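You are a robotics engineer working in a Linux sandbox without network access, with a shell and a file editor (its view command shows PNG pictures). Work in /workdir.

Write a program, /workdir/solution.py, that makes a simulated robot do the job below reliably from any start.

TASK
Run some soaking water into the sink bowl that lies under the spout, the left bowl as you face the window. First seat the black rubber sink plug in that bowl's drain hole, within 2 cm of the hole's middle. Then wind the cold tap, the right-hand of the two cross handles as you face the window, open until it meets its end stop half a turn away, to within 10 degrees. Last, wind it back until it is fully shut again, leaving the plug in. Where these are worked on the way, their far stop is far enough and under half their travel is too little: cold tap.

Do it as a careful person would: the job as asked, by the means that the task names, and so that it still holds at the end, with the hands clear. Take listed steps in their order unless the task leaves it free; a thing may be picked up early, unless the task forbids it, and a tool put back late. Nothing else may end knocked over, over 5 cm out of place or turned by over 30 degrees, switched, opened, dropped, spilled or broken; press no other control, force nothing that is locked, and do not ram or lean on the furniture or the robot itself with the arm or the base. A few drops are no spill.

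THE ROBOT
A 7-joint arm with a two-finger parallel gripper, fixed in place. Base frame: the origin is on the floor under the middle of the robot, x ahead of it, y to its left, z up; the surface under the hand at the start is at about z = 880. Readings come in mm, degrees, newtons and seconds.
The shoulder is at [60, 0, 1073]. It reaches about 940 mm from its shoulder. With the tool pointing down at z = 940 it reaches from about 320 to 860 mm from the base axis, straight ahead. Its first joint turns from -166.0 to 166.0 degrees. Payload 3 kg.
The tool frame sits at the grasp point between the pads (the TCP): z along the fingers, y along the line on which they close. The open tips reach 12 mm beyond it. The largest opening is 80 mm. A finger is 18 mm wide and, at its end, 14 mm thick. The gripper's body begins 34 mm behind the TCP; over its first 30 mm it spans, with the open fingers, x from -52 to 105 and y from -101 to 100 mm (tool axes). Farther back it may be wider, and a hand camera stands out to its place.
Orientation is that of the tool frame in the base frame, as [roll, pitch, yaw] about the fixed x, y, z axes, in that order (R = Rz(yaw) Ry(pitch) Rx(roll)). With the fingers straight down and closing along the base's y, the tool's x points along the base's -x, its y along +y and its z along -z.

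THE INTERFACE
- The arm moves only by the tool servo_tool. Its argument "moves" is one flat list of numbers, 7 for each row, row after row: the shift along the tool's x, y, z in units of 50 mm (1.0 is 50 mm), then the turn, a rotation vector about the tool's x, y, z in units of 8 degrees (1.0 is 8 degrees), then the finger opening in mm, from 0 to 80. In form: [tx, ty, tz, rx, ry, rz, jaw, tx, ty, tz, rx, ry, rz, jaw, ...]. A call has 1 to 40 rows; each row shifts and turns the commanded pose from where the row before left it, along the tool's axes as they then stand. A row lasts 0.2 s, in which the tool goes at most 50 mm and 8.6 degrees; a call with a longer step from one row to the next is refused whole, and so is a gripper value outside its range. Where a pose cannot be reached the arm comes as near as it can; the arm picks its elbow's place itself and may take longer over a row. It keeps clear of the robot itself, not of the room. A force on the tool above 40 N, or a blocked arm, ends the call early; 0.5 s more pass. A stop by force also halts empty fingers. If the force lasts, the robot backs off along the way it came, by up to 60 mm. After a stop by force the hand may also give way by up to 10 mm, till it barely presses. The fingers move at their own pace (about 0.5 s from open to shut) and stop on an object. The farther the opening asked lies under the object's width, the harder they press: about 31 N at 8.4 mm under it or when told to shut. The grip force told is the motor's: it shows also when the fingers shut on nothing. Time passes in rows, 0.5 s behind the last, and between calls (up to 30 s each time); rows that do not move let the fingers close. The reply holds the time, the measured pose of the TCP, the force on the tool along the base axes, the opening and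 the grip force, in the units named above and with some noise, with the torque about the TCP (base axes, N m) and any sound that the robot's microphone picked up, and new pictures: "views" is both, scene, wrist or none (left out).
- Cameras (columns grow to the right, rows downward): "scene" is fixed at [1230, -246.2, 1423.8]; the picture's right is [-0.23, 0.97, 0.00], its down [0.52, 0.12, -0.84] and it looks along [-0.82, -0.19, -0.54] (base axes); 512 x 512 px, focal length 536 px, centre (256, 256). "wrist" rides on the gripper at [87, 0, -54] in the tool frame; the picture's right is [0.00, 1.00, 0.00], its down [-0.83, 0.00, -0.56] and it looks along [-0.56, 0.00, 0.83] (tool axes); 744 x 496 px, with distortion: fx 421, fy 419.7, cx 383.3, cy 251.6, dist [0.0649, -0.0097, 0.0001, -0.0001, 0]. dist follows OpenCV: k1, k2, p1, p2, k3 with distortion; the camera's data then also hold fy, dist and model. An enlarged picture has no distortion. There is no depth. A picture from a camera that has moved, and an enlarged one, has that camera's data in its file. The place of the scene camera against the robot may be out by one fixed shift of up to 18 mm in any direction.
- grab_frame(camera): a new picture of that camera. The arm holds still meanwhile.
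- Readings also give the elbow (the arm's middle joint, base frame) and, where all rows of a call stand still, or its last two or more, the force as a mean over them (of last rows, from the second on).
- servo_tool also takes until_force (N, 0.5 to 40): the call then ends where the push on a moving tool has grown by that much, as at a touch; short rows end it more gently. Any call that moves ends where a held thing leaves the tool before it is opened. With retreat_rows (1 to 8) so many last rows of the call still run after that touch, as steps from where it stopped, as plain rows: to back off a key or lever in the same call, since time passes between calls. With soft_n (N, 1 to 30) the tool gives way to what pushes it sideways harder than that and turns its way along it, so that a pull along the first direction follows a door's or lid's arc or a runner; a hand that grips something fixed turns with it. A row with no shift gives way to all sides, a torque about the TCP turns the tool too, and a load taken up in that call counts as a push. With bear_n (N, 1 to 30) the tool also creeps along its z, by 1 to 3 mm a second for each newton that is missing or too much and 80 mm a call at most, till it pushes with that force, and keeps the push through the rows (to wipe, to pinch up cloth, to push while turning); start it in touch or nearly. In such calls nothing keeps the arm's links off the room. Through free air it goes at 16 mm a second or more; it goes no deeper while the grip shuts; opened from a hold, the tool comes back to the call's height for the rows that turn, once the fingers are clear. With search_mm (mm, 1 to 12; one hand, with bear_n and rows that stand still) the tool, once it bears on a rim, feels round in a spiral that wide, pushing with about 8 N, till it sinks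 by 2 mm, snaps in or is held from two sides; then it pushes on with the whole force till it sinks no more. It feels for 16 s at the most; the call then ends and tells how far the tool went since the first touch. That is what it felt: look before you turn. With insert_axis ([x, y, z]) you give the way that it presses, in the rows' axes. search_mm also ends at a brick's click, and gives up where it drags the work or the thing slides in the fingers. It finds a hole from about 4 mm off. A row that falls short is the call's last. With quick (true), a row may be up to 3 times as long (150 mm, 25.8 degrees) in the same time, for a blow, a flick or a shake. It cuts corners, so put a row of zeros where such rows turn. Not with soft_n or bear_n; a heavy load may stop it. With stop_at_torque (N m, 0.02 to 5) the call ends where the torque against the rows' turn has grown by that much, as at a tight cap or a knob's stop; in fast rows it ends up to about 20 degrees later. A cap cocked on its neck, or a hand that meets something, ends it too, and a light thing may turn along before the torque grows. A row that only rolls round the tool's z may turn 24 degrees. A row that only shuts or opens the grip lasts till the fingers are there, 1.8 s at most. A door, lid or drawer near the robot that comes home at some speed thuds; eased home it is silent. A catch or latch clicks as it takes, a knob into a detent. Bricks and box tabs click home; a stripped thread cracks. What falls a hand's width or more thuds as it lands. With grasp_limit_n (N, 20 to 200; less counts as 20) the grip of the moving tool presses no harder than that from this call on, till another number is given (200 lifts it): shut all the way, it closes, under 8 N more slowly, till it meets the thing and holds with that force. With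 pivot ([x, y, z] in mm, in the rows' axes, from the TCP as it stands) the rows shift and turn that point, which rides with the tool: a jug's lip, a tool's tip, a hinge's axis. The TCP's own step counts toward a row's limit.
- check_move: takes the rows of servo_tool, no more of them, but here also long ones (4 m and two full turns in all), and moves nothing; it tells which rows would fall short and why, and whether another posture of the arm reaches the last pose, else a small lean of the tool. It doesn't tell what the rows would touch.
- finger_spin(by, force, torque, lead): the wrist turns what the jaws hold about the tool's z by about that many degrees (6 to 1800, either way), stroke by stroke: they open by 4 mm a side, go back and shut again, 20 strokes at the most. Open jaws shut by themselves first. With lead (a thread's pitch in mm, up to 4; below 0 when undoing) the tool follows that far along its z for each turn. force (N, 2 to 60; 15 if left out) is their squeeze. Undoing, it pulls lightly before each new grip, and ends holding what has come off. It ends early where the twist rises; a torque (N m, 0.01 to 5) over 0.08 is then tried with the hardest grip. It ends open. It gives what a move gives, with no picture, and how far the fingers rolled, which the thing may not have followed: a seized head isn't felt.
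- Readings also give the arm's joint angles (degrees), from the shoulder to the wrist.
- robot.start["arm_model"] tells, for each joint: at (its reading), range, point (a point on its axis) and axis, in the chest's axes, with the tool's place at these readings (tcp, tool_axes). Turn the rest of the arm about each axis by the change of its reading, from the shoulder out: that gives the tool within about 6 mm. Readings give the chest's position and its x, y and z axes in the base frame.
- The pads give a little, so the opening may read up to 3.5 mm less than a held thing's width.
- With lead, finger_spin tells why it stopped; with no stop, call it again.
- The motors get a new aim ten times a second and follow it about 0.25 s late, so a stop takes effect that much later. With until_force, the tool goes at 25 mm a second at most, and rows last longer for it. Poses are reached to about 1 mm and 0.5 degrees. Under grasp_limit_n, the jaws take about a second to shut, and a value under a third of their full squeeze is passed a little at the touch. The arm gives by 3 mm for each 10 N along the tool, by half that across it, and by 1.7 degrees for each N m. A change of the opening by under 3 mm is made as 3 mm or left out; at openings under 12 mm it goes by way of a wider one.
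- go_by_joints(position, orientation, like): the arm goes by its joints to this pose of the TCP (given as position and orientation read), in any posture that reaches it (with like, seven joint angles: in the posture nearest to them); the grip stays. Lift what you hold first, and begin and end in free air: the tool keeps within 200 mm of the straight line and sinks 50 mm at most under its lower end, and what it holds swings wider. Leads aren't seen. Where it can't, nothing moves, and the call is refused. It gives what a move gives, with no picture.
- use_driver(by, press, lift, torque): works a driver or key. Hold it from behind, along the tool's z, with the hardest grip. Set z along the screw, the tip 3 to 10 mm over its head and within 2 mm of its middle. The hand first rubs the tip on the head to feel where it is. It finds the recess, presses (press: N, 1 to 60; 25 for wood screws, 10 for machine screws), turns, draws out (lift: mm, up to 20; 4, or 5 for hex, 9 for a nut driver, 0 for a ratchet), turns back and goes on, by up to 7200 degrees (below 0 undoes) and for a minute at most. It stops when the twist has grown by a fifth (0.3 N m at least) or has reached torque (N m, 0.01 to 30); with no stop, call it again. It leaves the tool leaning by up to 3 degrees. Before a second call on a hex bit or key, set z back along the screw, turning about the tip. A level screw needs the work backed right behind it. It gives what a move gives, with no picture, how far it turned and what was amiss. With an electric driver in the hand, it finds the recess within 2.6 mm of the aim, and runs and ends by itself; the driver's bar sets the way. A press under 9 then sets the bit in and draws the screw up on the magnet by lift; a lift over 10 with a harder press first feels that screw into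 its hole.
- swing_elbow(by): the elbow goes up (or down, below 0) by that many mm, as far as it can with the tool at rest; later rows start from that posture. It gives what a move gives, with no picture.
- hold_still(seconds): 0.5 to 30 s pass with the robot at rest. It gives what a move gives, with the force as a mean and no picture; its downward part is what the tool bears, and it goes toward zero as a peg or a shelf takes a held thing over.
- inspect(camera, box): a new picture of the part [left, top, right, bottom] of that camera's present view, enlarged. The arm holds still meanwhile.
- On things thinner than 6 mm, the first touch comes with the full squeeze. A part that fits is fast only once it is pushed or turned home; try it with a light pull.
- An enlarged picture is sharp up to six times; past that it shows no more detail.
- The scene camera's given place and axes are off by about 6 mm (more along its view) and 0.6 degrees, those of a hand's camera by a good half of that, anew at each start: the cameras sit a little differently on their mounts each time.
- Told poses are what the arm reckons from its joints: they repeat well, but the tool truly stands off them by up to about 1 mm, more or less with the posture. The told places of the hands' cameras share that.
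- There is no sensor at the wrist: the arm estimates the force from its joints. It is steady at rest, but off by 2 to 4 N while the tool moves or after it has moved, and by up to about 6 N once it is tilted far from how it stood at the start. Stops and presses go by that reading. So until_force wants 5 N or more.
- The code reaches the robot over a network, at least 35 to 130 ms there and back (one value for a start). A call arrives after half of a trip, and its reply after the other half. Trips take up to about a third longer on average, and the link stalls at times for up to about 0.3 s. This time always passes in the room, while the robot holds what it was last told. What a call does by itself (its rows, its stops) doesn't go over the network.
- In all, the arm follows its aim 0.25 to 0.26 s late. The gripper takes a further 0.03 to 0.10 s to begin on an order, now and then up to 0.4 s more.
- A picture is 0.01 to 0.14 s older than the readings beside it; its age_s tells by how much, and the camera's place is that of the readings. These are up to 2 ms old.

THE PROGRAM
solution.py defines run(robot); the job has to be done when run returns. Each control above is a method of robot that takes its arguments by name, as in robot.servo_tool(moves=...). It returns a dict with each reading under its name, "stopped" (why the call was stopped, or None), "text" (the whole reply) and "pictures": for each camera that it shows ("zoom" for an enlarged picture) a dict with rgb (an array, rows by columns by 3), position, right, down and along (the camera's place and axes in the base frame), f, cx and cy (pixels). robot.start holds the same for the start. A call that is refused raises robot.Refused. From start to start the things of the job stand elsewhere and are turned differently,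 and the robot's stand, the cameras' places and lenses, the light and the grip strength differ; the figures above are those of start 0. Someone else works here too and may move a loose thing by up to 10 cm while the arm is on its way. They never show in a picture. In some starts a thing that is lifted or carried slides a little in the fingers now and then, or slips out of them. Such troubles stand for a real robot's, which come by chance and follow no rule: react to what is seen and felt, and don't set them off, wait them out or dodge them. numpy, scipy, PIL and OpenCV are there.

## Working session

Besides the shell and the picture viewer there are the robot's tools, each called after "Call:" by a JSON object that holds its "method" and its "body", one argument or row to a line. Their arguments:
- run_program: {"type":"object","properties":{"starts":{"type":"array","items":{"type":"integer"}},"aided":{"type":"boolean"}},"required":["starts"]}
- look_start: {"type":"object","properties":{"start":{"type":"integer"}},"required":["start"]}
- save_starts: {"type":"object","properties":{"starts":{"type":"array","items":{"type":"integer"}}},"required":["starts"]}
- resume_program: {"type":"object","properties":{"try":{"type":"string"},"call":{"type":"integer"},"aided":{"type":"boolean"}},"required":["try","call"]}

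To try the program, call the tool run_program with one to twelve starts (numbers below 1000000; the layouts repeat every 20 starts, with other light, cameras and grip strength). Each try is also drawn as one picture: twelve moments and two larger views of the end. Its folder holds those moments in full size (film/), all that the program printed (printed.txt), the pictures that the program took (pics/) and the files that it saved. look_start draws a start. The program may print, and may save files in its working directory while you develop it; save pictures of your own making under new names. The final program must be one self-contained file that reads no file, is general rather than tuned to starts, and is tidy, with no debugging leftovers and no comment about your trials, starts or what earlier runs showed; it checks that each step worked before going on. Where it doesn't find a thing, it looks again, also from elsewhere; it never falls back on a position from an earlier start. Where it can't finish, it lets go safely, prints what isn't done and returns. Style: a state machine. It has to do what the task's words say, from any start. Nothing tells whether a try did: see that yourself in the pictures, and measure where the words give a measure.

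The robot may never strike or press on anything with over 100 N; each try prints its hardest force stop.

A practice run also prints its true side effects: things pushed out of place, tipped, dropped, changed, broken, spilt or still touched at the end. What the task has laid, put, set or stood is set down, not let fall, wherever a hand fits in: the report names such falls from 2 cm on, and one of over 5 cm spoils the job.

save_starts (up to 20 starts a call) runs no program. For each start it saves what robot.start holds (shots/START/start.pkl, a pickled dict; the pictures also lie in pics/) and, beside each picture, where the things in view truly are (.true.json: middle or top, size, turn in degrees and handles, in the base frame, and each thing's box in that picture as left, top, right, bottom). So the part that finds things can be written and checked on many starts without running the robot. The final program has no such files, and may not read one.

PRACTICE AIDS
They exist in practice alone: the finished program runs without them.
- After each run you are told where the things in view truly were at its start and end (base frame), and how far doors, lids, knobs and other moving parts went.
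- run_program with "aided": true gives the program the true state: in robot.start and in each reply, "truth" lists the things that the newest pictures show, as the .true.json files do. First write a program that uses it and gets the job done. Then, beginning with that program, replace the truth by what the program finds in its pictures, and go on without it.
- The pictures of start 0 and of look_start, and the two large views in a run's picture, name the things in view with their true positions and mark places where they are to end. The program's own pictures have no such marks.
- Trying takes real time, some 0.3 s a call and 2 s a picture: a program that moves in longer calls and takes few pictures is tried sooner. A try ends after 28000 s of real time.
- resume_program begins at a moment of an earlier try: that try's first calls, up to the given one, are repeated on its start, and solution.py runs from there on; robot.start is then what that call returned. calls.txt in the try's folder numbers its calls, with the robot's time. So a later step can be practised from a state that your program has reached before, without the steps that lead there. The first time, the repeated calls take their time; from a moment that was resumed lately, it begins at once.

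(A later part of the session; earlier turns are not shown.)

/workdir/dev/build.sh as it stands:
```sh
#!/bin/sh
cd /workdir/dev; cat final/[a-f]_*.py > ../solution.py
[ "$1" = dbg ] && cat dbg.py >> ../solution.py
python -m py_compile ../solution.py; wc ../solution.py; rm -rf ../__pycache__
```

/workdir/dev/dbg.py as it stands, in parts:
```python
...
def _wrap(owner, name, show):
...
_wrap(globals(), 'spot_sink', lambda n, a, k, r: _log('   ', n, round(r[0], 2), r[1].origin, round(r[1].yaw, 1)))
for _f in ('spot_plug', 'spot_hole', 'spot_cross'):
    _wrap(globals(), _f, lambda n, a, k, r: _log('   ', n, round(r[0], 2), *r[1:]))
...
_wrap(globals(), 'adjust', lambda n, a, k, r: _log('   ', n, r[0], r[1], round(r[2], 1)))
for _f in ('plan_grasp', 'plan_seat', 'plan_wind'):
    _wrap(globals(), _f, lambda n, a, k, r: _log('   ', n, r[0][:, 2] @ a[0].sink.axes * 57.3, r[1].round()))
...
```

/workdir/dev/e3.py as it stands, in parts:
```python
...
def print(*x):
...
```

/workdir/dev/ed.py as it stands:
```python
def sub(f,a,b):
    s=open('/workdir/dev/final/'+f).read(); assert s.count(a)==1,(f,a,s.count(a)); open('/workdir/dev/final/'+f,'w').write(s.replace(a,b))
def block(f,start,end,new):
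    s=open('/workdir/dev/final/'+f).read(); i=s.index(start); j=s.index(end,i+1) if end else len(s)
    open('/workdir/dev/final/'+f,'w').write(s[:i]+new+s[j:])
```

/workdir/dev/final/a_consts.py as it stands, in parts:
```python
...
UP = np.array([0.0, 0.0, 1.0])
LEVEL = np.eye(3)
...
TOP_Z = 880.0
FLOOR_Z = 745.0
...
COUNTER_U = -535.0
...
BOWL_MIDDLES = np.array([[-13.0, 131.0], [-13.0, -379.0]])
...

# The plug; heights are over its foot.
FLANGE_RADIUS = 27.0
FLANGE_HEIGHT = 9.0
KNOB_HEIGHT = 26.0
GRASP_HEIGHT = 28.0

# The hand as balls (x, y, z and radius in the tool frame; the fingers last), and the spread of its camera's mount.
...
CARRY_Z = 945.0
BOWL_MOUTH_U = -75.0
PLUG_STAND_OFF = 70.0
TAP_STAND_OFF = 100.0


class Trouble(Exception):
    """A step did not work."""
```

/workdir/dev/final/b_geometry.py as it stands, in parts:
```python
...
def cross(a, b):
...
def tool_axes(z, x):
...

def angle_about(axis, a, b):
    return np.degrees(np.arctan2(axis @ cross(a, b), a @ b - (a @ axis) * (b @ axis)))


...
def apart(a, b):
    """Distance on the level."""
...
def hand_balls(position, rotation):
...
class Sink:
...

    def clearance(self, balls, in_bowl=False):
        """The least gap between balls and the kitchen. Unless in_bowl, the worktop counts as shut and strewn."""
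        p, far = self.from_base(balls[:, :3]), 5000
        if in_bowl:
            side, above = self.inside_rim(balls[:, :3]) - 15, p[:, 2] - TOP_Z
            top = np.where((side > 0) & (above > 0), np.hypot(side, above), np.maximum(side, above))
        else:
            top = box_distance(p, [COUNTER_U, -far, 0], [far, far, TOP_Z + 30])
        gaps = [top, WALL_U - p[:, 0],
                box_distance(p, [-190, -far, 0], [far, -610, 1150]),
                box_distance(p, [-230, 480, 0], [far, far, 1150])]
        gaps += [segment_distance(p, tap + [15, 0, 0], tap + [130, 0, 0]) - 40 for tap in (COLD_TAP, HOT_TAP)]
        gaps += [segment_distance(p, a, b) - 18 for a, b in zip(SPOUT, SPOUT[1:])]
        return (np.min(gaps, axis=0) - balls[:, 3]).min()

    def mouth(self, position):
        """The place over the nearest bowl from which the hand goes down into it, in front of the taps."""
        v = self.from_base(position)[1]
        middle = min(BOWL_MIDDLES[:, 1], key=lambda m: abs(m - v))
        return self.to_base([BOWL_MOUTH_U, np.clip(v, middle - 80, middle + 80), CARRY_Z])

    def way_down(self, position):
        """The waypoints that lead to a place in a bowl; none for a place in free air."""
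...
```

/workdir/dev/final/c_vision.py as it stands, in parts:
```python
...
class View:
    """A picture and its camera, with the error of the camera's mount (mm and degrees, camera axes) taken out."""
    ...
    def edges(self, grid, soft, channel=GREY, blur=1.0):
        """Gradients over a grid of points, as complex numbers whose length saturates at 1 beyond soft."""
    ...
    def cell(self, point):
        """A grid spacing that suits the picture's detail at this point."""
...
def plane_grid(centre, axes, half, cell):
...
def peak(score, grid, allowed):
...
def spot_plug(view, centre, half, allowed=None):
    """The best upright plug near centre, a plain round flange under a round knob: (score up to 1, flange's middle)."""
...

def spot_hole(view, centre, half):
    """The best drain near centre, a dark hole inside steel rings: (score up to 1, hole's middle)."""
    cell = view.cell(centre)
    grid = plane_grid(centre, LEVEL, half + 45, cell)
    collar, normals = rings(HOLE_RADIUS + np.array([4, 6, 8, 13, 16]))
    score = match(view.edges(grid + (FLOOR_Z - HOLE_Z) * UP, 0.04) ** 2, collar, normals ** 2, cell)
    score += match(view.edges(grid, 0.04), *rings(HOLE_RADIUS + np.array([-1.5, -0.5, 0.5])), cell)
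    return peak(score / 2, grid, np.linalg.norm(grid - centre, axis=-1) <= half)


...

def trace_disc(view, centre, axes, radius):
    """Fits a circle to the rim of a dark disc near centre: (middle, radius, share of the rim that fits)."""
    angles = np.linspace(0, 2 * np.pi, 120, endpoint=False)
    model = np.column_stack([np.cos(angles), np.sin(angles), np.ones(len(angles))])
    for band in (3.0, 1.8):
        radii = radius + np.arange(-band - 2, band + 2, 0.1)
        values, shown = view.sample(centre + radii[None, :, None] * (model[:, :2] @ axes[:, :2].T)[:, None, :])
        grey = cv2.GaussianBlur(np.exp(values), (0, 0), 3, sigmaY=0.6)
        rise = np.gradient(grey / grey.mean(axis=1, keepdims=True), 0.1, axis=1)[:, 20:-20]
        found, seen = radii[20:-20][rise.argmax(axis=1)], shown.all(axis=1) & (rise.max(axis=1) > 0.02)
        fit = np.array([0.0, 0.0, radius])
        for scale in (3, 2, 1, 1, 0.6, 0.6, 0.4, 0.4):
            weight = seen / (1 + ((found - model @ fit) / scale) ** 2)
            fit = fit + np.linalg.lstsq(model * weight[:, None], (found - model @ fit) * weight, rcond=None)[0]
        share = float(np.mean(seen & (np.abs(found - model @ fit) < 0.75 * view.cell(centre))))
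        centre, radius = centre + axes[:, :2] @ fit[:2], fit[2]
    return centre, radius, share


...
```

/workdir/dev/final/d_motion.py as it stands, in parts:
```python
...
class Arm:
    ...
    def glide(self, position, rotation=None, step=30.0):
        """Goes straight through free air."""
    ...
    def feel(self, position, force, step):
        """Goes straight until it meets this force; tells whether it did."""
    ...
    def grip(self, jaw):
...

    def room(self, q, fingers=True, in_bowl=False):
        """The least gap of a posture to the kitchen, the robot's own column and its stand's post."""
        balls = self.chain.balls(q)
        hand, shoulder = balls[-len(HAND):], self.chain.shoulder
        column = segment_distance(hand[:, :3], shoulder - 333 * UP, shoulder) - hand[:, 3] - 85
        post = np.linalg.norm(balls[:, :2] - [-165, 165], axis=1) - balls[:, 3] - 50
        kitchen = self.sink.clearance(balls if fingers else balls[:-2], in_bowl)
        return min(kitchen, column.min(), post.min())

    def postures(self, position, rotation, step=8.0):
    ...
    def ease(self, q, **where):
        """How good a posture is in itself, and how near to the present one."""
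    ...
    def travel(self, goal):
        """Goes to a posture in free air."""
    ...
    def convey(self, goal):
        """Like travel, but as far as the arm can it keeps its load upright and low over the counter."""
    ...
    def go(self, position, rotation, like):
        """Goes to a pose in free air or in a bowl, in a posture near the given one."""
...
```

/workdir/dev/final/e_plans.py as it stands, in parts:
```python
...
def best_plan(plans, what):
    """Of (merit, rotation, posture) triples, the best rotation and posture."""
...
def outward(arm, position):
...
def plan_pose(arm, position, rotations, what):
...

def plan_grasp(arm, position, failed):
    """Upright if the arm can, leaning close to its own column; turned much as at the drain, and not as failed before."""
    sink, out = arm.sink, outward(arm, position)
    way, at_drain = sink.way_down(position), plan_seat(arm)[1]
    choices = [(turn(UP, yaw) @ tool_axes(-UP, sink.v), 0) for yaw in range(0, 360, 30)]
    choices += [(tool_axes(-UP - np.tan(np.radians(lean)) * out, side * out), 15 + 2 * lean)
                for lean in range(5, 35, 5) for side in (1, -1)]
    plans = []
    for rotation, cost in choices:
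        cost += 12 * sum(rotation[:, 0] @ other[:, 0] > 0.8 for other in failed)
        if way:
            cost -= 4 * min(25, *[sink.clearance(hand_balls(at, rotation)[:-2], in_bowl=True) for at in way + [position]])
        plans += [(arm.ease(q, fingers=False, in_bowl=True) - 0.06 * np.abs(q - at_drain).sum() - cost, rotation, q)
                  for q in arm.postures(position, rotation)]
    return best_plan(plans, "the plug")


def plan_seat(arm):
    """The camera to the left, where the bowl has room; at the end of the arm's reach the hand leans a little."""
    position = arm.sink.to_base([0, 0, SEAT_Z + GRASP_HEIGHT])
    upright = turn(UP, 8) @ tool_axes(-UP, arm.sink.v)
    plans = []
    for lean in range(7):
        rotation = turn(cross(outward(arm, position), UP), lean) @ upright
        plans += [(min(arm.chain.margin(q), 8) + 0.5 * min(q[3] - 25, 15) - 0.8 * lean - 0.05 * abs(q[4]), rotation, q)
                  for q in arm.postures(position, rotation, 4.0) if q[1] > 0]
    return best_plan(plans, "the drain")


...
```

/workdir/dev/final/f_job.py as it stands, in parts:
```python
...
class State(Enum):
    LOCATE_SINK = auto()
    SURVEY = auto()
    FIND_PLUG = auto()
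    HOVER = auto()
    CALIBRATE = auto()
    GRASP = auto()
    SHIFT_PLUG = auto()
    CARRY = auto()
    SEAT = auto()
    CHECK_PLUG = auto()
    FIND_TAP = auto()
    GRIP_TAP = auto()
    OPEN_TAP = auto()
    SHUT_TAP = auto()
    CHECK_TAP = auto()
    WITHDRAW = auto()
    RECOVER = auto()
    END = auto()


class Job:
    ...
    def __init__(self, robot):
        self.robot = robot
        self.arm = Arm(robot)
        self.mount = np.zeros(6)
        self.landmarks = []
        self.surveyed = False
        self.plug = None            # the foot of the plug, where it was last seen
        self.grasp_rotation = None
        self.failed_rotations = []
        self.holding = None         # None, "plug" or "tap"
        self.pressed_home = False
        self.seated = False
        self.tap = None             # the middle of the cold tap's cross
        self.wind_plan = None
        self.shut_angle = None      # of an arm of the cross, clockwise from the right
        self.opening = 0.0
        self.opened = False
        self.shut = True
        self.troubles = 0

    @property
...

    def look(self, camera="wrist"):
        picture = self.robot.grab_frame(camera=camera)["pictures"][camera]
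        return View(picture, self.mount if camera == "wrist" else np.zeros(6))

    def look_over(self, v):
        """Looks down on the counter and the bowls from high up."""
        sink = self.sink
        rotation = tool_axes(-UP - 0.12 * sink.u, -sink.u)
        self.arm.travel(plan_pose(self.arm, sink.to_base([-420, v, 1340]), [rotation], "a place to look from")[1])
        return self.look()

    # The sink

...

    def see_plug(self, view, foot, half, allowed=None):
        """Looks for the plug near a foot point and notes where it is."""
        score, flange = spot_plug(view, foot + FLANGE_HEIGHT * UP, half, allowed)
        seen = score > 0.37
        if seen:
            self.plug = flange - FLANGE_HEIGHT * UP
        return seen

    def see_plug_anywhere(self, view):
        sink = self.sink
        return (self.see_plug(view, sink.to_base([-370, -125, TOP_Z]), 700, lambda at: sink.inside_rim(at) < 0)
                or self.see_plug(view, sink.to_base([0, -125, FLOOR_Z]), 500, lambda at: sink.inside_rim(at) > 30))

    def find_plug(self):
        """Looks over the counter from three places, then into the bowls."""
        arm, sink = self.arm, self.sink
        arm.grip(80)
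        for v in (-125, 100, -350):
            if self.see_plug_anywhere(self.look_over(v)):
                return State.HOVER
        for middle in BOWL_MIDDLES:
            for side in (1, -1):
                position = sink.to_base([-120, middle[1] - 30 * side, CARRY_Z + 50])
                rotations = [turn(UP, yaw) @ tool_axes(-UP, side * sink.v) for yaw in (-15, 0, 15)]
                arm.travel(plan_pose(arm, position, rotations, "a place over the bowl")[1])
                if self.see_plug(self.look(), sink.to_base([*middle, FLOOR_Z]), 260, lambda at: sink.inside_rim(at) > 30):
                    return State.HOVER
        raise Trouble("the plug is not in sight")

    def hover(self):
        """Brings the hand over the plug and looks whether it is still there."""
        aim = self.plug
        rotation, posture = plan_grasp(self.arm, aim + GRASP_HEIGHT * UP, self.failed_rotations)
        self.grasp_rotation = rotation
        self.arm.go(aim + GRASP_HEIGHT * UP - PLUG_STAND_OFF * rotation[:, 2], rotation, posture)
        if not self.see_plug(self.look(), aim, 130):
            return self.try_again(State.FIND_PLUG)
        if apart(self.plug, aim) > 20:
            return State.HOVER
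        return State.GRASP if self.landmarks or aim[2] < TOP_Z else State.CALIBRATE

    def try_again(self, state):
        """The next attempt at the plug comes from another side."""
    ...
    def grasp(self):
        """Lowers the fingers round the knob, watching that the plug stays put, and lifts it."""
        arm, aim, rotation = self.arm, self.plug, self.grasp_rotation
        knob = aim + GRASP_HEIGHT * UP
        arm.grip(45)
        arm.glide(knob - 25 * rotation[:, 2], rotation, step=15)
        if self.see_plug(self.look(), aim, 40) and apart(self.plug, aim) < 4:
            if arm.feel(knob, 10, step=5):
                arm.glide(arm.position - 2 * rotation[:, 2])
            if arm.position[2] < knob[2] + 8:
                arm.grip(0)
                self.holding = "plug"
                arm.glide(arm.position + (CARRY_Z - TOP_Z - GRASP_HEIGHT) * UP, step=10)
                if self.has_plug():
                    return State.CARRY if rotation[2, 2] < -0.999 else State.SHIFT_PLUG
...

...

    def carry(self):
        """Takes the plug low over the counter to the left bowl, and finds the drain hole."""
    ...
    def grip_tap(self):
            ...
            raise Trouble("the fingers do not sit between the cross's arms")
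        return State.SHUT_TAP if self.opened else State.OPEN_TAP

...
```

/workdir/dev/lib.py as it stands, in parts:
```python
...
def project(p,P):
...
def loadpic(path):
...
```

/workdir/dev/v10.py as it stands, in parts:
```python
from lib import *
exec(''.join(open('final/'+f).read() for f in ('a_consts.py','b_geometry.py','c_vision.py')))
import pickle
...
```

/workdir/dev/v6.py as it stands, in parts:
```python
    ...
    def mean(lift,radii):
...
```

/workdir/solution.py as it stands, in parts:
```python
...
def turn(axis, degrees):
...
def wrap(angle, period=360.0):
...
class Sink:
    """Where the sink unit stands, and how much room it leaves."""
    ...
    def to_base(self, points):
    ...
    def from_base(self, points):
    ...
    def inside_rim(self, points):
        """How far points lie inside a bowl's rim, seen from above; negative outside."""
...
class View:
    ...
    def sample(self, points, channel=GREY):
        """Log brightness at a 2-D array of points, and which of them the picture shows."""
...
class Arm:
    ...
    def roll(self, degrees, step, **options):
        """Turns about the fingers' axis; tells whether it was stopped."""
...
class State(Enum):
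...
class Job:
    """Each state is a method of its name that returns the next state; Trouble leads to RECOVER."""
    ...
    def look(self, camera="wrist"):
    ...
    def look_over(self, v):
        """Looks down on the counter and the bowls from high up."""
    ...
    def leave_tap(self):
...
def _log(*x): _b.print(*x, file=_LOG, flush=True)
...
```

```bash
cd /workdir/runs; for s in 130 133 137 139; do echo == $s; grep -h "TRUE tap\|pinch\|!!!" 014_start$s/log.txt | uniq | cut -c1-200; done
```

```text
== 130
    pinch 26 None [  88.6 -229.8 1049.2] F [1.0, -0.8, -1.1] T [0.29, -0.15, -0.06] w 35.0 25.2
    pinch 26 None [  88.5 -230.1 1049. ] F [2.2, 3.8, -1.2] T [-0.03, -0.18, -0.15] w 35.2 24.6
    TRUE tap -0.0 counted 0.5
== 133
    pinch 26 None [  87.8 -230.  1048.7] F [2.8, 1.2, -1.6] T [-0.24, -0.18, -0.08] w 35.1 35.9
    pinch 26 None [  89.6 -229.9 1048.8] F [1.4, -2.2, 0.1] T [-0.18, 0.01, 0.01] w 35.3 35.5
    TRUE tap -0.0 counted 0.7
== 137
    pinch 26 None [  90.  -231.7 1050. ] F [-3.7, 0.1, -1.0] T [-0.2, 0.09, 0.26] w 35.2 34.6
    pinch 26 None [  90.6 -231.4 1049.9] F [-4.1, 1.6, 0.9] T [0.13, 0.21, 0.18] w 35.2 35.6
    TRUE tap 0.0 counted -0.3
== 139
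    pinch 26 None [  90.6 -230.2 1049.1] F [-3.7, -2.8, 1.5] T [-0.16, -0.58, 0.49] w 35.2 41.9
    pinch 26 None [  89.4 -230.1 1049. ] F [-4.8, -2.3, 1.2] T [0.08, -0.54, 0.38] w 35.2 42.1
    TRUE tap 0.0 counted 0.8
```

```bash
cd /workdir/dev; cat > inj_tap2.py <<'E'

_open = Job.open_tap
def _inj(self):
    r = _open(self)
    self.leave_tap()
    _log('INJECT let go at the stop')
    self.look_over(-125); self.look('scene')
    return State.FIND_TAP
Job.open_tap = _inj
E
./build.sh dbg; cat inj_tap2.py >> ../solution.py
```

```text
 1127  6400 51574 ../solution.py
```

Call:
{"method": "run_program", "body": {
  "starts": [130,133,137,139],
  "aided": true
}}

```text
start 130: the program ran to its end; ended at 194 s after 101 calls; force stops 0; side effects: none; picture: runs/015_start130/film.png
truly, at the start (base frame, mm): sink plug middle [566.0, -120.0, 895.0], turned 0.0 degrees; left bowl plug hole top [699.0, -399.0, 738.0], turned -135.0 degrees; cold tap middle [606.0, -632.0, 1049.0], turned to 0.0 degrees (shut 0.0, open 180.0)
truly, at the end (base frame, mm): cold tap middle [606.0, -632.0, 1049.0], turned to 0.0 degrees (shut 0.0, open 180.0)
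truly, parts that move: cold tap turns from 0 (shut) to 180 (open) degrees: 0 at the start, 0 to 180 on the way, 0 at the end; swivel spout turns from 0 (shut) to 104 (open) degrees: 0 at the start, 0 to 0 on the way, 0 at the end; hot tap turns from 0 (shut) to 180 (open) degrees: 0 at the start, 0 to 0 on the way, 0 at the end
Done: the plug is seated, and the cold tap was opened to its stop and shut again.

start 133: the program ran to its end; ended at 210 s after 114 calls; force stops 0; side effects: none; picture: runs/015_start133/film.png
truly, at the start (base frame, mm): sink plug middle [286.0, -397.0, 895.0], turned -111.0 degrees; left bowl plug hole top [262.0, -776.0, 738.0], turned 180.0 degrees; cold tap middle [32.0, -876.0, 1049.0], turned to 0.0 degrees (shut 0.0, open 180.0); pot lid middle [-457.0, -766.0, 1023.0], turned -175.0 degrees; steel pot middle [-457.0, -766.0, 936.0], turned 136.0 degrees
truly, at the end (base frame, mm): cold tap middle [32.0, -876.0, 1049.0], turned to -0.0 degrees (shut 0.0, open 180.0)
truly, parts that move: cold tap turns from 0 (shut) to 180 (open) degrees: 0 at the start, 0 to 180 on the way, -0 at the end; hot tap turns from 0 (shut) to 180 (open) degrees: 0 at the start, 0 to 0 on the way, 0 at the end; swivel spout turns from 0 (shut) to 104 (open) degrees: 0 at the start, 0 to 0 on the way, 0 at the end
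Done: the plug is seated, and the cold tap was opened to its stop and shut again.

start 137: the program ran to its end; ended at 200 s after 105 calls; force stops 0; side effects: none; picture: runs/015_start137/film.png
truly, at the start (base frame, mm): sink plug middle [429.0, -105.0, 895.0], turned 158.0 degrees; left bowl plug hole top [699.0, -328.0, 738.0], turned -135.0 degrees; cold tap middle [606.0, -561.0, 1049.0], turned to 0.0 degrees (shut 0.0, open 180.0)
truly, at the end (base frame, mm): cold tap middle [606.0, -561.0, 1049.0], turned to 0.0 degrees (shut 0.0, open 180.0)
truly, parts that move: cold tap turns from 0 (shut) to 180 (open) degrees: 0 at the start, 0 to 180 on the way, 0 at the end; swivel spout turns from 0 (shut) to 104 (open) degrees: 0 at the start, 0 to 0 on the way, 0 at the end; hot tap turns from 0 (shut) to 180 (open) degrees: 0 at the start, 0 to 0 on the way, 0 at the end
Done: the plug is seated, and the cold tap was opened to its stop and shut again.

start 139: the program ran to its end; ended at 200 s after 109 calls; force stops 0; side effects: none; picture: runs/015_start139/film.png
truly, at the start (base frame, mm): sink plug middle [351.0, -289.0, 895.0], turned -68.0 degrees; left bowl plug hole top [726.0, 12.0, 738.0], turned -90.0 degrees; cold tap middle [826.0, -218.0, 1049.0], turned to 0.0 degrees (shut 0.0, open 180.0); swivel spout middle [828.0, -53.0, 1215.0], turned to 0.0 degrees (shut 0.0, open 104.0)
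truly, at the end (base frame, mm): cold tap middle [826.0, -218.0, 1049.0], turned to -0.0 degrees (shut 0.0, open 180.0)
truly, parts that move: cold tap turns from 0 (shut) to 180 (open) degrees: 0 at the start, 0 to 180 on the way, -0 at the end; swivel spout turns from 0 (shut) to 104 (open) degrees: 0 at the start, 0 to 0 on the way, 0 at the end; hot tap turns from 0 (shut) to 180 (open) degrees: 0 at the start, 0 to 0 on the way, 0 at the end
Done: the plug is seated, and the cold tap was opened to its stop and shut again.
```

```bash
cd /workdir/runs; for s in 130 133 137 139; do echo == $s; grep -h "TRUE tap\|!!!" 015_start$s/log.txt | uniq | cut -c1-200; done
```

```text
== 130
    TRUE tap 180.0 counted 180.0
    TRUE tap 0.0 counted 0.3
== 133
    TRUE tap 180.0 counted 180.1
    TRUE tap -0.0 counted -0.7
== 137
    TRUE tap 180.0 counted 180.0
    TRUE tap 0.0 counted -0.2
== 139
    TRUE tap 180.0 counted 180.1
    TRUE tap -0.0 counted 0.2
```

```bash
cd /workdir/dev; python - <<'E'
from ed import *
sub('a_consts.py','''# The plug; heights are over its foot.
FLANGE_RADIUS = 27.0
FLANGE_HEIGHT = 9.0
KNOB_HEIGHT = 26.0
GRASP_HEIGHT = 28.0
''','''# The plug; heights are over its foot. Tipped over, it lies on its knob and on the rim of its flange.
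FOOT_RADIUS = 19.4
FLANGE_RADIUS = 27.0
FLANGE_HEIGHT = 9.0
KNOB_HEIGHT = 26.0
GRASP_HEIGHT = 28.0
TIPPED_ANGLE = 134.0
TIPPED_FLANGE_HEIGHT = 20.0
''')
sub('c_vision.py','''def spot_hole(''','''def match_tipped(view, centre, half, cell, headings, allowed):
    field = view.edges(plane_grid(centre, LEVEL, half + 70, cell), 0.03 * cell) ** 2
    places = plane_grid(centre, LEVEL, half, cell).reshape(-1, 3)
    places = places[(np.linalg.norm(places - centre, axis=1) <= half) & (allowed(places) if allowed else True)]
    around = np.linspace(0, 2 * np.pi, 28, endpoint=False)
    circles = np.array([[[r * np.cos(a), r * np.sin(a), height] for a in around]
                        for r, height in ((FLANGE_RADIUS, -0.5), (FOOT_RADIUS, -FLANGE_HEIGHT), (10, -FLANGE_HEIGHT))])
    eye, fits = view.position - centre, []
    for heading in headings:
        axes = turn(UP, heading) @ turn(LEVEL[1], TIPPED_ANGLE)
        rays = np.float32(places - view.position)[:, None, None] + np.float32(circles @ axes.T)
        flat = (complex(*eye[:2]) - (rays[..., 0] + 1j * rays[..., 1]) * (float(eye[2]) / rays[..., 2])) / cell
        rows, columns = (np.clip(np.int32(part + len(field) / 2), 0, len(field) - 1) for part in (flat.imag, flat.real))
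        tangents = np.roll(flat, 1, axis=-1) - np.roll(flat, -1, axis=-1)
        found = field[rows, columns]
        flange, foot, _ = -(found * tangents.conj() / tangents).real.mean(axis=-1).T
        facing = (places - view.position) @ axes[:, 2] > 0.35 * np.linalg.norm(places - view.position, axis=1)
        score = 0.65 * flange + 0.35 * foot - 0.5 * np.abs(found[:, 2]).mean(axis=-1)
        fits.append((*peak(score, places, facing), heading))
    return sorted(fits, key=lambda fit: -fit[0])


def spot_tipped(view, centre, half, allowed=None):
    """The best tipped plug near centre, seen from under its foot: (score up to 1, flange's middle, knob's heading)."""
    rough = match_tipped(view, centre, half, max(2.5, view.cell(centre)), np.arange(0, 360, 15.0), allowed)
    fits = [match_tipped(view, place, 5, view.cell(place), heading + np.arange(-12, 13, 3.0), None)[0]
            for _, place, heading in rough[:6]]
    return max(fits, key=lambda fit: fit[0])


def spot_hole(''')
E
./build.sh
cat > v11.py <<'E'
import sys,glob,time,re; sys.path.insert(0,'/workdir')
from lib import *
import solution as S
np.set_printoptions(precision=1,suppress=True)
cases={46:((726,112,0),(416,150,896),(7,1),39,70),47:((663,-434,-45),(752,-439,761),(4,6),50,75),49:((726,162,0),(594,203,761),(-2,-7),39,68)}
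for s,(sk,c,h,a,b) in cases.items():
    sink=S.Sink(*sk); c=np.array(c,float); hd=np.degrees(np.arctan2(h[1],h[0]))
    ground=880 if c[2]>850 else 745
    fl=c-6*np.array([.72*np.cos(np.radians(hd)),.72*np.sin(np.radians(hd)),-.695])
    print('==',s,sink.from_base(fl),round(hd))
    for f in sorted(glob.glob(f'/workdir/runs/011_start{s}/pics/*_wrist.png')):
        n=int(f.split('/')[-1][:3])
        if not a<=n<=b: continue
        v=S.View(loadpic(f)); t=time.time()
        if ground==880: args=(sink.to_base([-370,-125,900]),700,lambda at:(sink.inside_rim(at)<0)&(sink.from_base(at)[...,0]>-535)&(sink.from_base(at)[...,0]<-180))
        else: args=(sink.to_base([-13,131,765]),260,lambda at:sink.inside_rim(at)>30)
        r=S.spot_tipped(v,*args); t=time.time()-t
        q=S.spot_tipped(v,np.append(fl[:2],ground+20),15)
        u=S.spot_plug(v,np.append(fl[:2],ground+9),30)
        print(n,'%.2f'%r[0],r[1]-fl,round(S.wrap(r[2]-hd)),'| near %.2f'%q[0],q[1]-fl,round(S.wrap(q[2]-hd)),'| up %.2f'%u[0],'%.1fs'%t,project(v.picture,fl).round())
E
python v11.py
```

```text
 1118  6331 51055 ../solution.py
== 46 [-314.3   37.4  900.2] 8
39 0.32 [ 97.6 -28.2  -0.2] -59 | near 0.17 [10.9  5.8 -0.2] 163 | up 0.10 6.5s [-98. 296.]
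44 0.86 [-1.9 -2.4 -0.2] -5 | near 0.86 [-2.5 -2.5 -0.2] 1 | up 0.44 6.2s [510. 202.]
48 0.81 [-1.5  0.1 -0.2] 10 | near 0.81 [-1.6  0.  -0.2] 10 | up 0.22 6.9s [376. 246.]
53 0.86 [-3.2 -3.6 -0.2] -2 | near 0.86 [-2.3 -3.7 -0.2] -2 | up 0.44 6.8s [511. 201.]
56 0.82 [-2.4 -0.7 -0.2] 13 | near 0.81 [-2.5 -0.8 -0.2] 13 | up 0.46 7.7s [378. 239.]
60 0.75 [-3.2 -1.5 -0.2] 16 | near 0.73 [-3.4 -0.8 -0.2] 16 | up 0.36 8.0s [374. 318.]
65 0.83 [-1.5 -0.7 -0.2] -2 | near 0.83 [-1.6 -0.8 -0.2] -2 | up 0.29 7.8s [391. 234.]
70 0.86 [-1.9 -3.6 -0.2] -2 | near 0.86 [-2.3 -3.7 -0.2] -2 | up 0.45 7.8s [510. 202.]
== 47 [ 67.3  55.2 765.2] 56
50 0.20 [ 26.  -59.6  -0.2] -59 | near 0.06 [-0.8  2.5 -0.2] -56 | up 0.03 1.6s [696. 188.]
55 0.32 [ 6.4 -9.6 -0.2] 4 | near 0.31 [ 5.  -9.6 -0.2] 1 | up 0.01 1.6s [473. 355.]
58 0.29 [ 69.3 279.8  -0.2] -95 | near 0.17 [ 6.6 -4.5 -0.2] -68 | up -0.05 1.6s [358. 355.]
60 0.51 [ 4.3 -4.6 -0.2] 4 | near 0.53 [ 4.7 -5.  -0.2] 1 | up -0.17 1.7s [590. 356.]
65 0.24 [-39.8  18.7  -0.2] 118 | near 0.01 [ 5.1  7.4 -0.2] -41 | up 0.03 1.6s [590. 242.]
70 0.30 [ 27.7 276.2  -0.2] -107 | near 0.14 [-8.3 10.9 -0.2] -32 | up 0.10 1.7s [20.  5.]
74 -0.00 [ -52.8 -108.9   -0.2] -68 | near -0.00 [ -1.2 -19.8  -0.2] -68 | up 0.00 1.6s [ -3406. 133226.]
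== 49 [-130.8   45.2  765.2] -106
39 0.77 [-0.4 -2.4 -0.2] 7 | near 0.85 [-1.6 -4.  -0.2] -2 | up 0.33 1.6s [273. 137.]
44 0.16 [ -9.2 214.4  -0.2] 121 | near 0.12 [-7.5 11.8 -0.2] 136 | up 0.11 1.6s [482. 267.]
47 0.34 [ 52.2 250.8  -0.2] 112 | near 0.14 [-10.8  -5.   -0.2] 100 | up 0.13 1.7s [352. 267.]
49 0.20 [ 187.4 -109.2   -0.2] 82 | near 0.12 [-5.  16.5 -0.2] 151 | up 0.13 1.7s [613. 267.]
53 0.73 [ 1.1 -3.4 -0.2] -2 | near 0.72 [ 0.9 -3.3 -0.2] -2 | up 0.38 1.6s [339. 188.]
58 0.28 [ 22.  224.1  -0.2] 97 | near -0.00 [ -0.8 -19.8  -0.2] 94 | up 0.00 1.7s [ 360. -116.]
62 -0.00 [  23.5 -116.2   -0.2] 94 | near -0.00 [ -2.2 -19.3  -0.2] 97 | up 0.00 1.7s [  -3406. 1714812.]
67 0.12 [-1.1 49.4 -0.2] -158 | near 0.05 [-16.5   2.5  -0.2] 109 | up 0.08 1.7s [485. 444.]
```

```bash
cd /workdir/dev; cat > v12.py <<'E'
import sys,glob,time,re; sys.path.insert(0,'/workdir')
from lib import *
import solution as S
np.set_printoptions(precision=2,suppress=True,linewidth=200)
def nums(s): return [float(x) for x in re.findall(r'-?\d+\.?\d*',s)]
A=[];B=[];W=[]
for d in sorted(glob.glob('/workdir/runs/01[02]_*'))+sorted(glob.glob('/workdir/runs/011_start4[0145]')):
    L=open(d+'/log.txt').read().split('\n')
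    sk=nums([l for l in L if 'spot_sink' in l][-1]); sink=S.Sink(sk[1],sk[2],sk[4])
    pl=nums([l for l in L if 'spot_plug' in l][0])
    P=sorted(glob.glob(d+'/pics/*_wrist.png'))
    v=S.View(loadpic(P[2]))
    A.append((pl[0],S.spot_tipped(v,np.array([pl[1],pl[2],900]),50)[0]))
    if '011' in d: continue
    e=S.View(loadpic(P[-1]))
    def floors(view):
        return np.array([view.sample(S.plane_grid(sink.to_base([*m,S.FLOOR_Z]),sink.axes,90,3.0))[0] for m in S.BOWL_MIDDLES])
    D=floors(e)-floors(v); D0=floors(S.View(loadpic(P[1])))-floors(v)
    W.append((np.abs(D[0]-np.median(D[1])).mean(),np.abs(D[1]-np.median(D[1])).mean(),np.abs(D0[0]-np.median(D0[1])).mean()))
print(np.array(A).T); print(np.array(W).T)
E
python v12.py
```

```text
[[0.95 0.77 0.86 0.85 0.8  0.86 0.78 0.76 0.86 0.93 0.9  0.79 0.94 0.86 0.8  0.92 0.89 0.77 0.95 0.74 0.82 0.81 0.83 0.85 0.8  0.85 0.81 0.87]
 [0.39 0.46 0.52 0.48 0.55 0.54 0.51 0.45 0.52 0.37 0.49 0.5  0.41 0.53 0.49 0.49 0.32 0.44 0.37 0.44 0.52 0.48 0.54 0.58 0.53 0.49 0.39 0.39]]
[[0.52 0.56 0.5  0.53 0.51 0.54 0.68 0.65 0.53 0.52 0.48 0.5  0.52 0.55 0.45 0.49 0.48 0.59 0.53 0.57 0.48 0.55 0.53 0.48]
 [0.06 0.05 0.05 0.06 0.04 0.06 0.03 0.04 0.04 0.06 0.04 0.03 0.04 0.04 0.06 0.05 0.06 0.04 0.07 0.03 0.04 0.04 0.03 0.05]
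 [0.05 0.05 0.04 0.05 0.24 0.04 0.05 0.07 0.05 0.08 0.05 0.05 0.05 0.06 0.04 0.03 0.05 0.04 0.06 0.05 0.04 0.05 0.07 0.05]]
```

```bash
cd /workdir/dev; cp -r final final_v1; python - <<'E'
from ed import *
# geometry
sub('b_geometry.py','''def angle_about(''','''def hand_down(front, lean):
    """Fingers down and the camera towards front, then leaning by some degrees to the camera's side."""
    return turn(cross(UP, front), lean) @ tool_axes(-UP, front)


def angle_about(''')
sub('b_geometry.py','''            top = np.where((side > 0) & (above > 0), np.hypot(side, above), np.maximum(side, above))
''','''            top = np.where((side > 0) & (above > 0), np.hypot(side, above), np.maximum(side, above))
            top = np.minimum(top, p[:, 2] - FLOOR_Z)
''')
sub('b_geometry.py','''        v = self.from_base(position)[1]
        middle = min(BOWL_MIDDLES[:, 1], key=lambda m: abs(m - v))
        return self.to_base([BOWL_MOUTH_U, np.clip(v, middle - 80, middle + 80), CARRY_Z])
''','''        u, v, _ = self.from_base(position)
        middle = min(BOWL_MIDDLES[:, 1], key=lambda m: abs(m - v))
        return self.to_base([min(u, BOWL_MOUTH_U), np.clip(v, middle - 80, middle + 80), CARRY_Z])
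''')
sub('b_geometry.py','''    def clearance(''','''    def on_counter(self, points):
        u = self.from_base(points)[..., 0]
        return (u > COUNTER_U) & (u < BOWL_MOUTH_U) & (self.inside_rim(points) < 0)

    def in_bowl(self, points):
        return self.inside_rim(points) > 30

    def clearance(''')
s=open('final/b_geometry.py').read().replace('in_bowl=False','close=False').replace('Unless in_bowl, the worktop counts as shut and strewn','Unless close, the worktop counts as shut and strewn').replace('if in_bowl:','if close:'); open('final/b_geometry.py','w').write(s)
s=open('final/d_motion.py').read().replace('in_bowl=False','close=False').replace(', in_bowl)',', close)'); open('final/d_motion.py','w').write(s)
# plans
block('e_plans.py','def plan_grasp(','def plan_seat(','''def plan_grasp(arm, position, front, price, failed):
    """The hand for a grasp: cheap by the price of its rotation and lean, clear of the sink, and not as failed before."""
    sink, at_drain = arm.sink, plan_seat(arm)[1]
    way = sink.way_down(position)
    choices, plans = [], []
    for yaw in range(0, 360, 15):
        for lean in range(-30, 35, 5):
            rotation = hand_down(turn(UP, yaw) @ front, lean)
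            gap = min(sink.clearance(hand_balls(at, rotation)[:-2], close=True) for at in way + [position])
            alike = sum(rotation[:, 0] @ other[:, 0] > 0.8 for other in failed)
            if gap > -10:
                choices.append((price(rotation, lean) + 4 * max(15 - gap, 0) + 12 * alike, rotation))
    for cost, rotation in sorted(choices, key=lambda choice: choice[0]):
        if any(merit > BEST_EASE - cost for merit, _, _ in plans):
            break
        entries = arm.postures(way[0], rotation) if way else []
        plans += [(arm.ease(q, fingers=False, close=True) - 0.06 * np.abs(q - at_drain).sum() - cost, rotation, q)
                  for q in arm.postures(position, rotation) if not way or any(np.abs(q - p).max() < 45 for p in entries)]
    return best_plan(plans, "the plug")


def plan_knob_grasp(arm, knob, failed):
    """Upright, unless the arm's own column or a bowl's wall is in the way."""
    return plan_grasp(arm, knob, outward(arm, knob), lambda rotation, lean: 15 * (lean != 0) + 2 * abs(lean), failed)


def plan_rim_grasp(arm, flange, heading, failed):
    """Across the flange of a tipped plug, leaning over its knob, so that the hand can then turn it far the other way."""
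    def price(rotation, lean):
        return 60 * abs(rotation[:, 1] @ heading) - 20 * rotation[:, 0] @ heading + 0.7 * abs(lean - 20)

    return plan_grasp(arm, flange, heading, price, failed)


def plan_righting(arm, position, heading):
    """The hand's rotation that raises a tipped plug's knob as far as the counter leaves room for."""
    rotations = [turn(cross(heading, UP), angle) @ arm.rotation for angle in range(70, 0, -5)]
    return next((rotation for rotation in rotations if arm.sink.clearance(hand_balls(position, rotation), close=True) > 5
                 and rotation[2, 2] < -0.63), arm.rotation)


''')
sub('a_consts.py','''TAP_STAND_OFF = 100.0
''','''TAP_STAND_OFF = 100.0
BEST_EASE = 78.0
''')
# job
sub('f_job.py','''    GRASP = auto()
''','''    GRASP = auto()
    TAKE_TIPPED = auto()
    RIGHT_PLUG = auto()
''')
sub('f_job.py','''        self.grasp_rotation = None
''','''        self.heading = None         # the level direction of its knob, while it lies tipped over
        self.handled = False
        self.grasp_rotation = None
''')
sub('f_job.py','''        self.troubles = 0
''','''        self.dry_view = None
        self.troubles = 0
''')
block('f_job.py','''    def see_plug(self''','''    def hover(self''','''    def see_plug(self, view, foot, half, allowed=None):
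        """Looks for the upright plug near a foot point and notes where it is."""
        score, flange = spot_plug(view, foot + FLANGE_HEIGHT * UP, half, allowed)
        seen = score > 0.37
        if seen:
            self.plug, self.heading = flange - FLANGE_HEIGHT * UP, None
        return seen

    def see_tipped(self, view, ground, half, allowed):
        """Looks for the plug tipped over, and notes how it lies unless an upright one fits better."""
        score, flange, heading = spot_tipped(view, ground + TIPPED_FLANGE_HEIGHT * UP, half, allowed)
        seen = score > max(0.45, spot_plug(view, ground + FLANGE_HEIGHT * UP, half, allowed)[0])
        if seen:
            self.plug, self.heading = flange - TIPPED_FLANGE_HEIGHT * UP, turn(UP, heading)[:, 0]
        return seen

    def searches(self):
        """Pictures of the counter and then of the bowls, each from three places, with the area to search."""
        arm, sink = self.arm, self.sink
        for v in (-125, 100, -350):
            yield self.look_over(v), sink.to_base([-370, -125, TOP_Z]), 700, sink.on_counter
        for middle in BOWL_MIDDLES:
            for aside in (0, -100, 100):
                position = sink.to_base([BOWL_MOUTH_U, middle[1] + aside, CARRY_Z + 50])
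                rotations = [hand_down(turn(UP, yaw) @ sink.u, -25) for yaw in (-15, 0, 15)]
                arm.travel(plan_pose(arm, position, rotations, "a place over the bowl")[1])
                yield self.look(), sink.to_base([*middle, FLOOR_Z]), 260, sink.in_bowl

    def find_plug(self):
        """A plug that has been in the fingers before may have tipped over."""
        self.arm.grip(80)
        for view, *area in self.searches():
            self.dry_view = self.dry_view or view
            if self.handled and self.see_tipped(view, *area):
                return State.TAKE_TIPPED
            if self.see_plug(view, *area):
                return State.HOVER
        raise Trouble("the plug is not in sight")

''')
sub('f_job.py','plan_grasp(self.arm, aim + GRASP_HEIGHT * UP, self.failed_rotations)','plan_knob_grasp(self.arm, aim + GRASP_HEIGHT * UP, self.failed_rotations)')
block('f_job.py','''        if self.see_plug(self.look(), aim, 40)''','''    def carry(self''','''        if self.see_plug(self.look(), aim, 40) and apart(self.plug, aim) < 4 and self.pick_up(knob):
            return State.CARRY if rotation[2, 2] < -0.999 else State.SHIFT_PLUG
        arm.glide(knob - PLUG_STAND_OFF * rotation[:, 2], step=15)
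        return self.try_again(State.HOVER)

    def take_tipped(self):
        """Takes a tipped plug by its flange."""
        arm, flange = self.arm, self.plug + TIPPED_FLANGE_HEIGHT * UP
        rotation, posture = plan_rim_grasp(arm, flange, self.heading, self.failed_rotations)
        self.grasp_rotation = rotation
        over = flange - PLUG_STAND_OFF * rotation[:, 2]
        arm.go(over, rotation, posture)
        if self.pick_up(flange):
            return State.RIGHT_PLUG
        arm.glide(over, step=15)
        return self.try_again(State.FIND_PLUG)

    def pick_up(self, aim):
        """Feels its way to a grasp point, shuts the fingers and lifts; tells whether they hold the plug."""
        arm, jaw = self.arm, self.arm.jaw
        if arm.feel(aim, 10, step=5):
            arm.glide(arm.position - 2 * arm.rotation[:, 2])
        if arm.position[2] > aim[2] + 8:
            return False
        arm.grip(0)
        self.holding, self.handled = "plug", True
        arm.glide(arm.position + (CARRY_Z - TOP_Z - GRASP_HEIGHT) * UP, step=10)
        if not self.has_plug():
            self.let_go(jaw)
        return self.holding is not None

    def has_plug(self):
        return 7 < self.arm.width < (22 if self.heading is None else 60)

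    def keep_plug(self):
        if not self.has_plug():
            self.holding = None
            raise Trouble("the plug has left the fingers")

    def let_go(self, jaw=45):
        self.arm.grip(jaw)
        self.holding = None

    def put_down(self):
        """Lowers the plug until it stands, and lets it go there."""
        arm = self.arm
        ground = FLOOR_Z if self.sink.inside_rim(arm.position) > 0 else TOP_Z
        arm.feel(np.append(arm.position[:2], ground + GRASP_HEIGHT - 12 * (self.heading is None)), 7, step=5)
        self.let_go(45 if arm.width < 35 else 80)
        self.plug = np.append(arm.position[:2], ground)
        arm.glide(arm.position + 45 * UP, step=15)

    def put_on_counter(self, rotation):
        """Sets the plug down in front of the bowls, with the hand leaning as in this rotation."""
        arm, position = self.arm, self.sink.to_base([*FREE_SPOT, CARRY_Z])
        arm.convey(plan_pose(arm, position, [turn(UP, yaw) @ rotation for yaw in range(0, 360, 20)], "the counter")[1])
        self.keep_plug()
        self.put_down()

    def shift_plug(self):
        """Sets a plug taken with a leaning hand down where the hand can take it upright."""
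        self.put_on_counter(self.grasp_rotation)
        return State.HOVER

    def right_plug(self):
        """Sets a tipped plug down with its knob raised, so that it settles on its foot.

        The grip has squared it up: the fingers lie on its rim, or, if they are nearer together, on its faces.
        """
        arm = self.arm
        square = arm.rotation[:, 1] if arm.width < 42 else cross(arm.rotation[:, 1], UP)
        heading = square * np.sign(square @ self.heading)
        self.put_on_counter(plan_righting(arm, self.sink.to_base([*FREE_SPOT, TOP_Z + GRASP_HEIGHT]), heading))
        return State.FIND_PLUG

''')
sub('a_consts.py','''BOWL_MOUTH_U = -75.0
''','''BOWL_MOUTH_U = -75.0
FREE_SPOT = (-340.0, 40.0)
''')
sub('f_job.py','''        self.look()
        self.look("scene")
        return State.SHUT_TAP''','''        return State.SHUT_TAP''')
sub('f_job.py','''        self.look_over(-125)
        self.look("scene")
        return State.END
''','''        """Clears the sink, and sees from above whether water stands in the bowl."""
        if floor_change(self.dry_view, self.look_over(-125), self.sink) < 0.2:
            print("No water can be seen standing in the left bowl.")
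        return State.END
''')
sub('f_job.py','''    def look(self, camera="wrist"):
        picture = self.robot.grab_frame(camera=camera)["pictures"][camera]
        return View(picture, self.mount if camera == "wrist" else np.zeros(6))
''','''    def look(self):
        return View(self.robot.grab_frame(camera="wrist")["pictures"]["wrist"], self.mount)
''')
sub('c_vision.py','''def trace_disc(''','''def floor_change(before, after, sink):
    """How much the left bowl's floor has changed in brightness between two pictures; the right one's gives the light."""
    grids = [plane_grid(sink.to_base([*middle, FLOOR_Z]), sink.axes, 90, 3.0) for middle in BOWL_MIDDLES]
    left, right = (after.sample(grid)[0] - before.sample(grid)[0] for grid in grids)
    return np.abs(left - np.median(right)).mean()


def trace_disc(''')
sub('c_vision.py','max(2.5, view.cell(centre))','max(3.0, view.cell(centre))')
E
sed -i "s/for _f in ('plan_grasp', 'plan_seat', 'plan_wind'):/for _f in ('plan_grasp', 'plan_wind'):/; s/for _f in ('spot_plug', 'spot_hole', 'spot_cross'):/for _f in ('spot_plug', 'spot_hole', 'spot_cross', 'spot_tipped'):/" dbg.py
cat >> dbg.py <<'E'
_wrap(globals(), 'plan_righting', lambda n, a, k, r: _log('   ', n, Rot.from_matrix(r @ a[0].rotation.T).magnitude() * 57.3, a[0].width))
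_wrap(globals(), 'floor_change', lambda n, a, k, r: _log('   ', n, r))
E
./build.sh dbg; cat inj_drop.py >> ../solution.py; python - <<'E'
import sys; sys.path.insert(0,'/workdir')
import os; os.chdir('/tmp')
import solution as S, numpy as np
np.set_printoptions(precision=2,suppress=True)
f=np.array([1.,0,0]); print(S.hand_down(f,20)); print(S.turn(S.cross(f,S.UP),70)@S.hand_down(f,20))
E
```

```text
 1251  7296 58513 ../solution.py
[[ 0.94  0.   -0.34]
 [ 0.   -1.    0.  ]
 [-0.34  0.   -0.94]]
[[ 0.64  0.    0.77]
 [ 0.   -1.    0.  ]
 [ 0.77  0.   -0.64]]
```

Call:
{"method": "run_program", "body": {
  "starts": [42,46,47,49],
  "aided": true
}}

```text
start 42: the program crashed; ended at 48 s after 30 calls; force stops 0; side effects: right plug was dropped, not set down; picture: runs/016_start42/film.png
truly, at the start (base frame, mm): sink plug middle [118.0, -427.0, 895.0], turned 146.0 degrees; left bowl plug hole top [262.0, -726.0, 738.0], turned 180.0 degrees; cold tap middle [32.0, -826.0, 1049.0], turned to 0.0 degrees (shut 0.0, open 180.0)
truly, at the end (base frame, mm): sink plug middle [314.0, -609.0, 760.0], turned 131.0 degrees; left bowl plug hole top [262.0, -726.0, 738.0], turned 180.0 degrees; cold tap middle [32.0, -826.0, 1049.0], turned to 0.0 degrees (shut 0.0, open 180.0); hot tap middle [208.0, -826.0, 1036.0], turned to 0.0 degrees (shut 0.0, open 180.0); swivel spout middle [196.0, -828.0, 1215.0], turned to 0.0 degrees (shut 0.0, open 104.0)
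truly, parts that move: cold tap turns from 0 (shut) to 180 (open) degrees: 0 at the start, 0 to 0 on the way, 0 at the end; swivel spout turns from 0 (shut) to 104 (open) degrees: 0 at the start, 0 to 0 on the way, 0 at the end; hot tap turns from 0 (shut) to 180 (open) degrees: 0 at the start, 0 to 0 on the way, 0 at the end
Traceback (most recent call last):
  File "solution.py", line 1207, in run
    Job(robot).run()
    ~~~~~~~~~~~~~~^^
  File "solution.py", line 813, in run
    state = getattr(self, state.name.lower())()
  File "solution.py", line 1265, in _inj
    arm.grip(0); arm.wait(1.5)
                 ^^^^^^^^
AttributeError: 'Arm' object has no attribute 'wait'

start 46: the program crashed; ended at 65 s after 37 calls; force stops 0; side effects: none; picture: runs/016_start46/film.png
truly, at the start (base frame, mm): sink plug middle [319.0, -116.0, 895.0], turned -74.0 degrees; left bowl plug hole top [726.0, 112.0, 738.0], turned -90.0 degrees; cold tap middle [826.0, -118.0, 1049.0], turned to 0.0 degrees (shut 0.0, open 180.0); swivel spout middle [828.0, 47.0, 1215.0], turned to 0.0 degrees (shut 0.0, open 104.0)
truly, at the end (base frame, mm): sink plug middle [480.0, 162.0, 898.0], turned -60.0 degrees; left bowl plug hole top [726.0, 112.0, 738.0], turned -90.0 degrees; cold tap middle [826.0, -118.0, 1049.0], turned to 0.0 degrees (shut 0.0, open 180.0); hot tap middle [826.0, 58.0, 1036.0], turned to 0.0 degrees (shut 0.0, open 180.0); swivel spout middle [828.0, 47.0, 1215.0], turned to 0.0 degrees (shut 0.0, open 104.0)
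truly, parts that move: cold tap turns from 0 (shut) to 180 (open) degrees: 0 at the start, 0 to 0 on the way, 0 at the end; swivel spout turns from 0 (shut) to 104 (open) degrees: 0 at the start, 0 to 0 on the way, 0 at the end; hot tap turns from 0 (shut) to 180 (open) degrees: 0 at the start, 0 to 0 on the way, 0 at the end
Traceback (most recent call last):
  File "solution.py", line 1207, in run
    Job(robot).run()
    ~~~~~~~~~~~~~~^^
  File "solution.py", line 813, in run
    state = getattr(self, state.name.lower())()
  File "solution.py", line 1265, in _inj
    arm.grip(0); arm.wait(1.5)
                 ^^^^^^^^
AttributeError: 'Arm' object has no attribute 'wait'

start 47: the program crashed; ended at 58 s after 38 calls; force stops 0; side effects: none; picture: runs/016_start47/film.png
truly, at the start (base frame, mm): sink plug middle [532.0, -143.0, 895.0], turned 148.0 degrees; left bowl plug hole top [663.0, -434.0, 738.0], turned -135.0 degrees; cold tap middle [571.0, -667.0, 1049.0], turned to 0.0 degrees (shut 0.0, open 180.0)
truly, at the end (base frame, mm): sink plug middle [568.0, -259.0, 898.0], turned 92.0 degrees; left bowl plug hole top [663.0, -434.0, 738.0], turned -135.0 degrees; cold tap middle [571.0, -667.0, 1049.0], turned to 0.0 degrees (shut 0.0, open 180.0); hot tap middle [695.0, -543.0, 1036.0], turned to 0.0 degrees (shut 0.0, open 180.0); swivel spout middle [689.0, -552.0, 1215.0], turned to 0.0 degrees (shut 0.0, open 104.0)
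truly, parts that move: cold tap turns from 0 (shut) to 180 (open) degrees: 0 at the start, 0 to 0 on the way, 0 at the end; swivel spout turns from 0 (shut) to 104 (open) degrees: 0 at the start, 0 to 0 on the way, 0 at the end; hot tap turns from 0 (shut) to 180 (open) degrees: 0 at the start, 0 to 0 on the way, 0 at the end
Traceback (most recent call last):
  File "solution.py", line 1207, in run
    Job(robot).run()
    ~~~~~~~~~~~~~~^^
  File "solution.py", line 813, in run
    state = getattr(self, state.name.lower())()
  File "solution.py", line 1265, in _inj
    arm.grip(0); arm.wait(1.5)
                 ^^^^^^^^
AttributeError: 'Arm' object has no attribute 'wait'

start 49: the program crashed; ended at 61 s after 34 calls; force stops 0; side effects: right plug was dropped, not set down; picture: runs/016_start49/film.png
truly, at the start (base frame, mm): sink plug middle [404.0, -36.0, 895.0], turned 42.0 degrees; left bowl plug hole top [726.0, 162.0, 738.0], turned -90.0 degrees; cold tap middle [826.0, -68.0, 1049.0], turned to 0.0 degrees (shut 0.0, open 180.0); swivel spout middle [828.0, 97.0, 1215.0], turned to 0.0 degrees (shut 0.0, open 104.0); hot tap middle [826.0, 108.0, 1036.0], turned to 0.0 degrees (shut 0.0, open 180.0)
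truly, at the end (base frame, mm): sink plug middle [789.0, 134.0, 760.0], turned 124.0 degrees; left bowl plug hole top [726.0, 162.0, 738.0], turned -90.0 degrees; cold tap middle [826.0, -68.0, 1049.0], turned to 0.0 degrees (shut 0.0, open 180.0); hot tap middle [826.0, 108.0, 1036.0], turned to 0.0 degrees (shut 0.0, open 180.0); swivel spout middle [828.0, 97.0, 1215.0], turned to 0.0 degrees (shut 0.0, open 104.0)
truly, parts that move: cold tap turns from 0 (shut) to 180 (open) degrees: 0 at the start, 0 to 0 on the way, 0 at the end; swivel spout turns from 0 (shut) to 104 (open) degrees: 0 at the start, 0 to 0 on the way, 0 at the end; hot tap turns from 0 (shut) to 180 (open) degrees: 0 at the start, 0 to 0 on the way, 0 at the end
Traceback (most recent call last):
  File "solution.py", line 1207, in run
    Job(robot).run()
    ~~~~~~~~~~~~~~^^
  File "solution.py", line 813, in run
    state = getattr(self, state.name.lower())()
  File "solution.py", line 1265, in _inj
    arm.grip(0); arm.wait(1.5)
                 ^^^^^^^^
AttributeError: 'Arm' object has no attribute 'wait'
```

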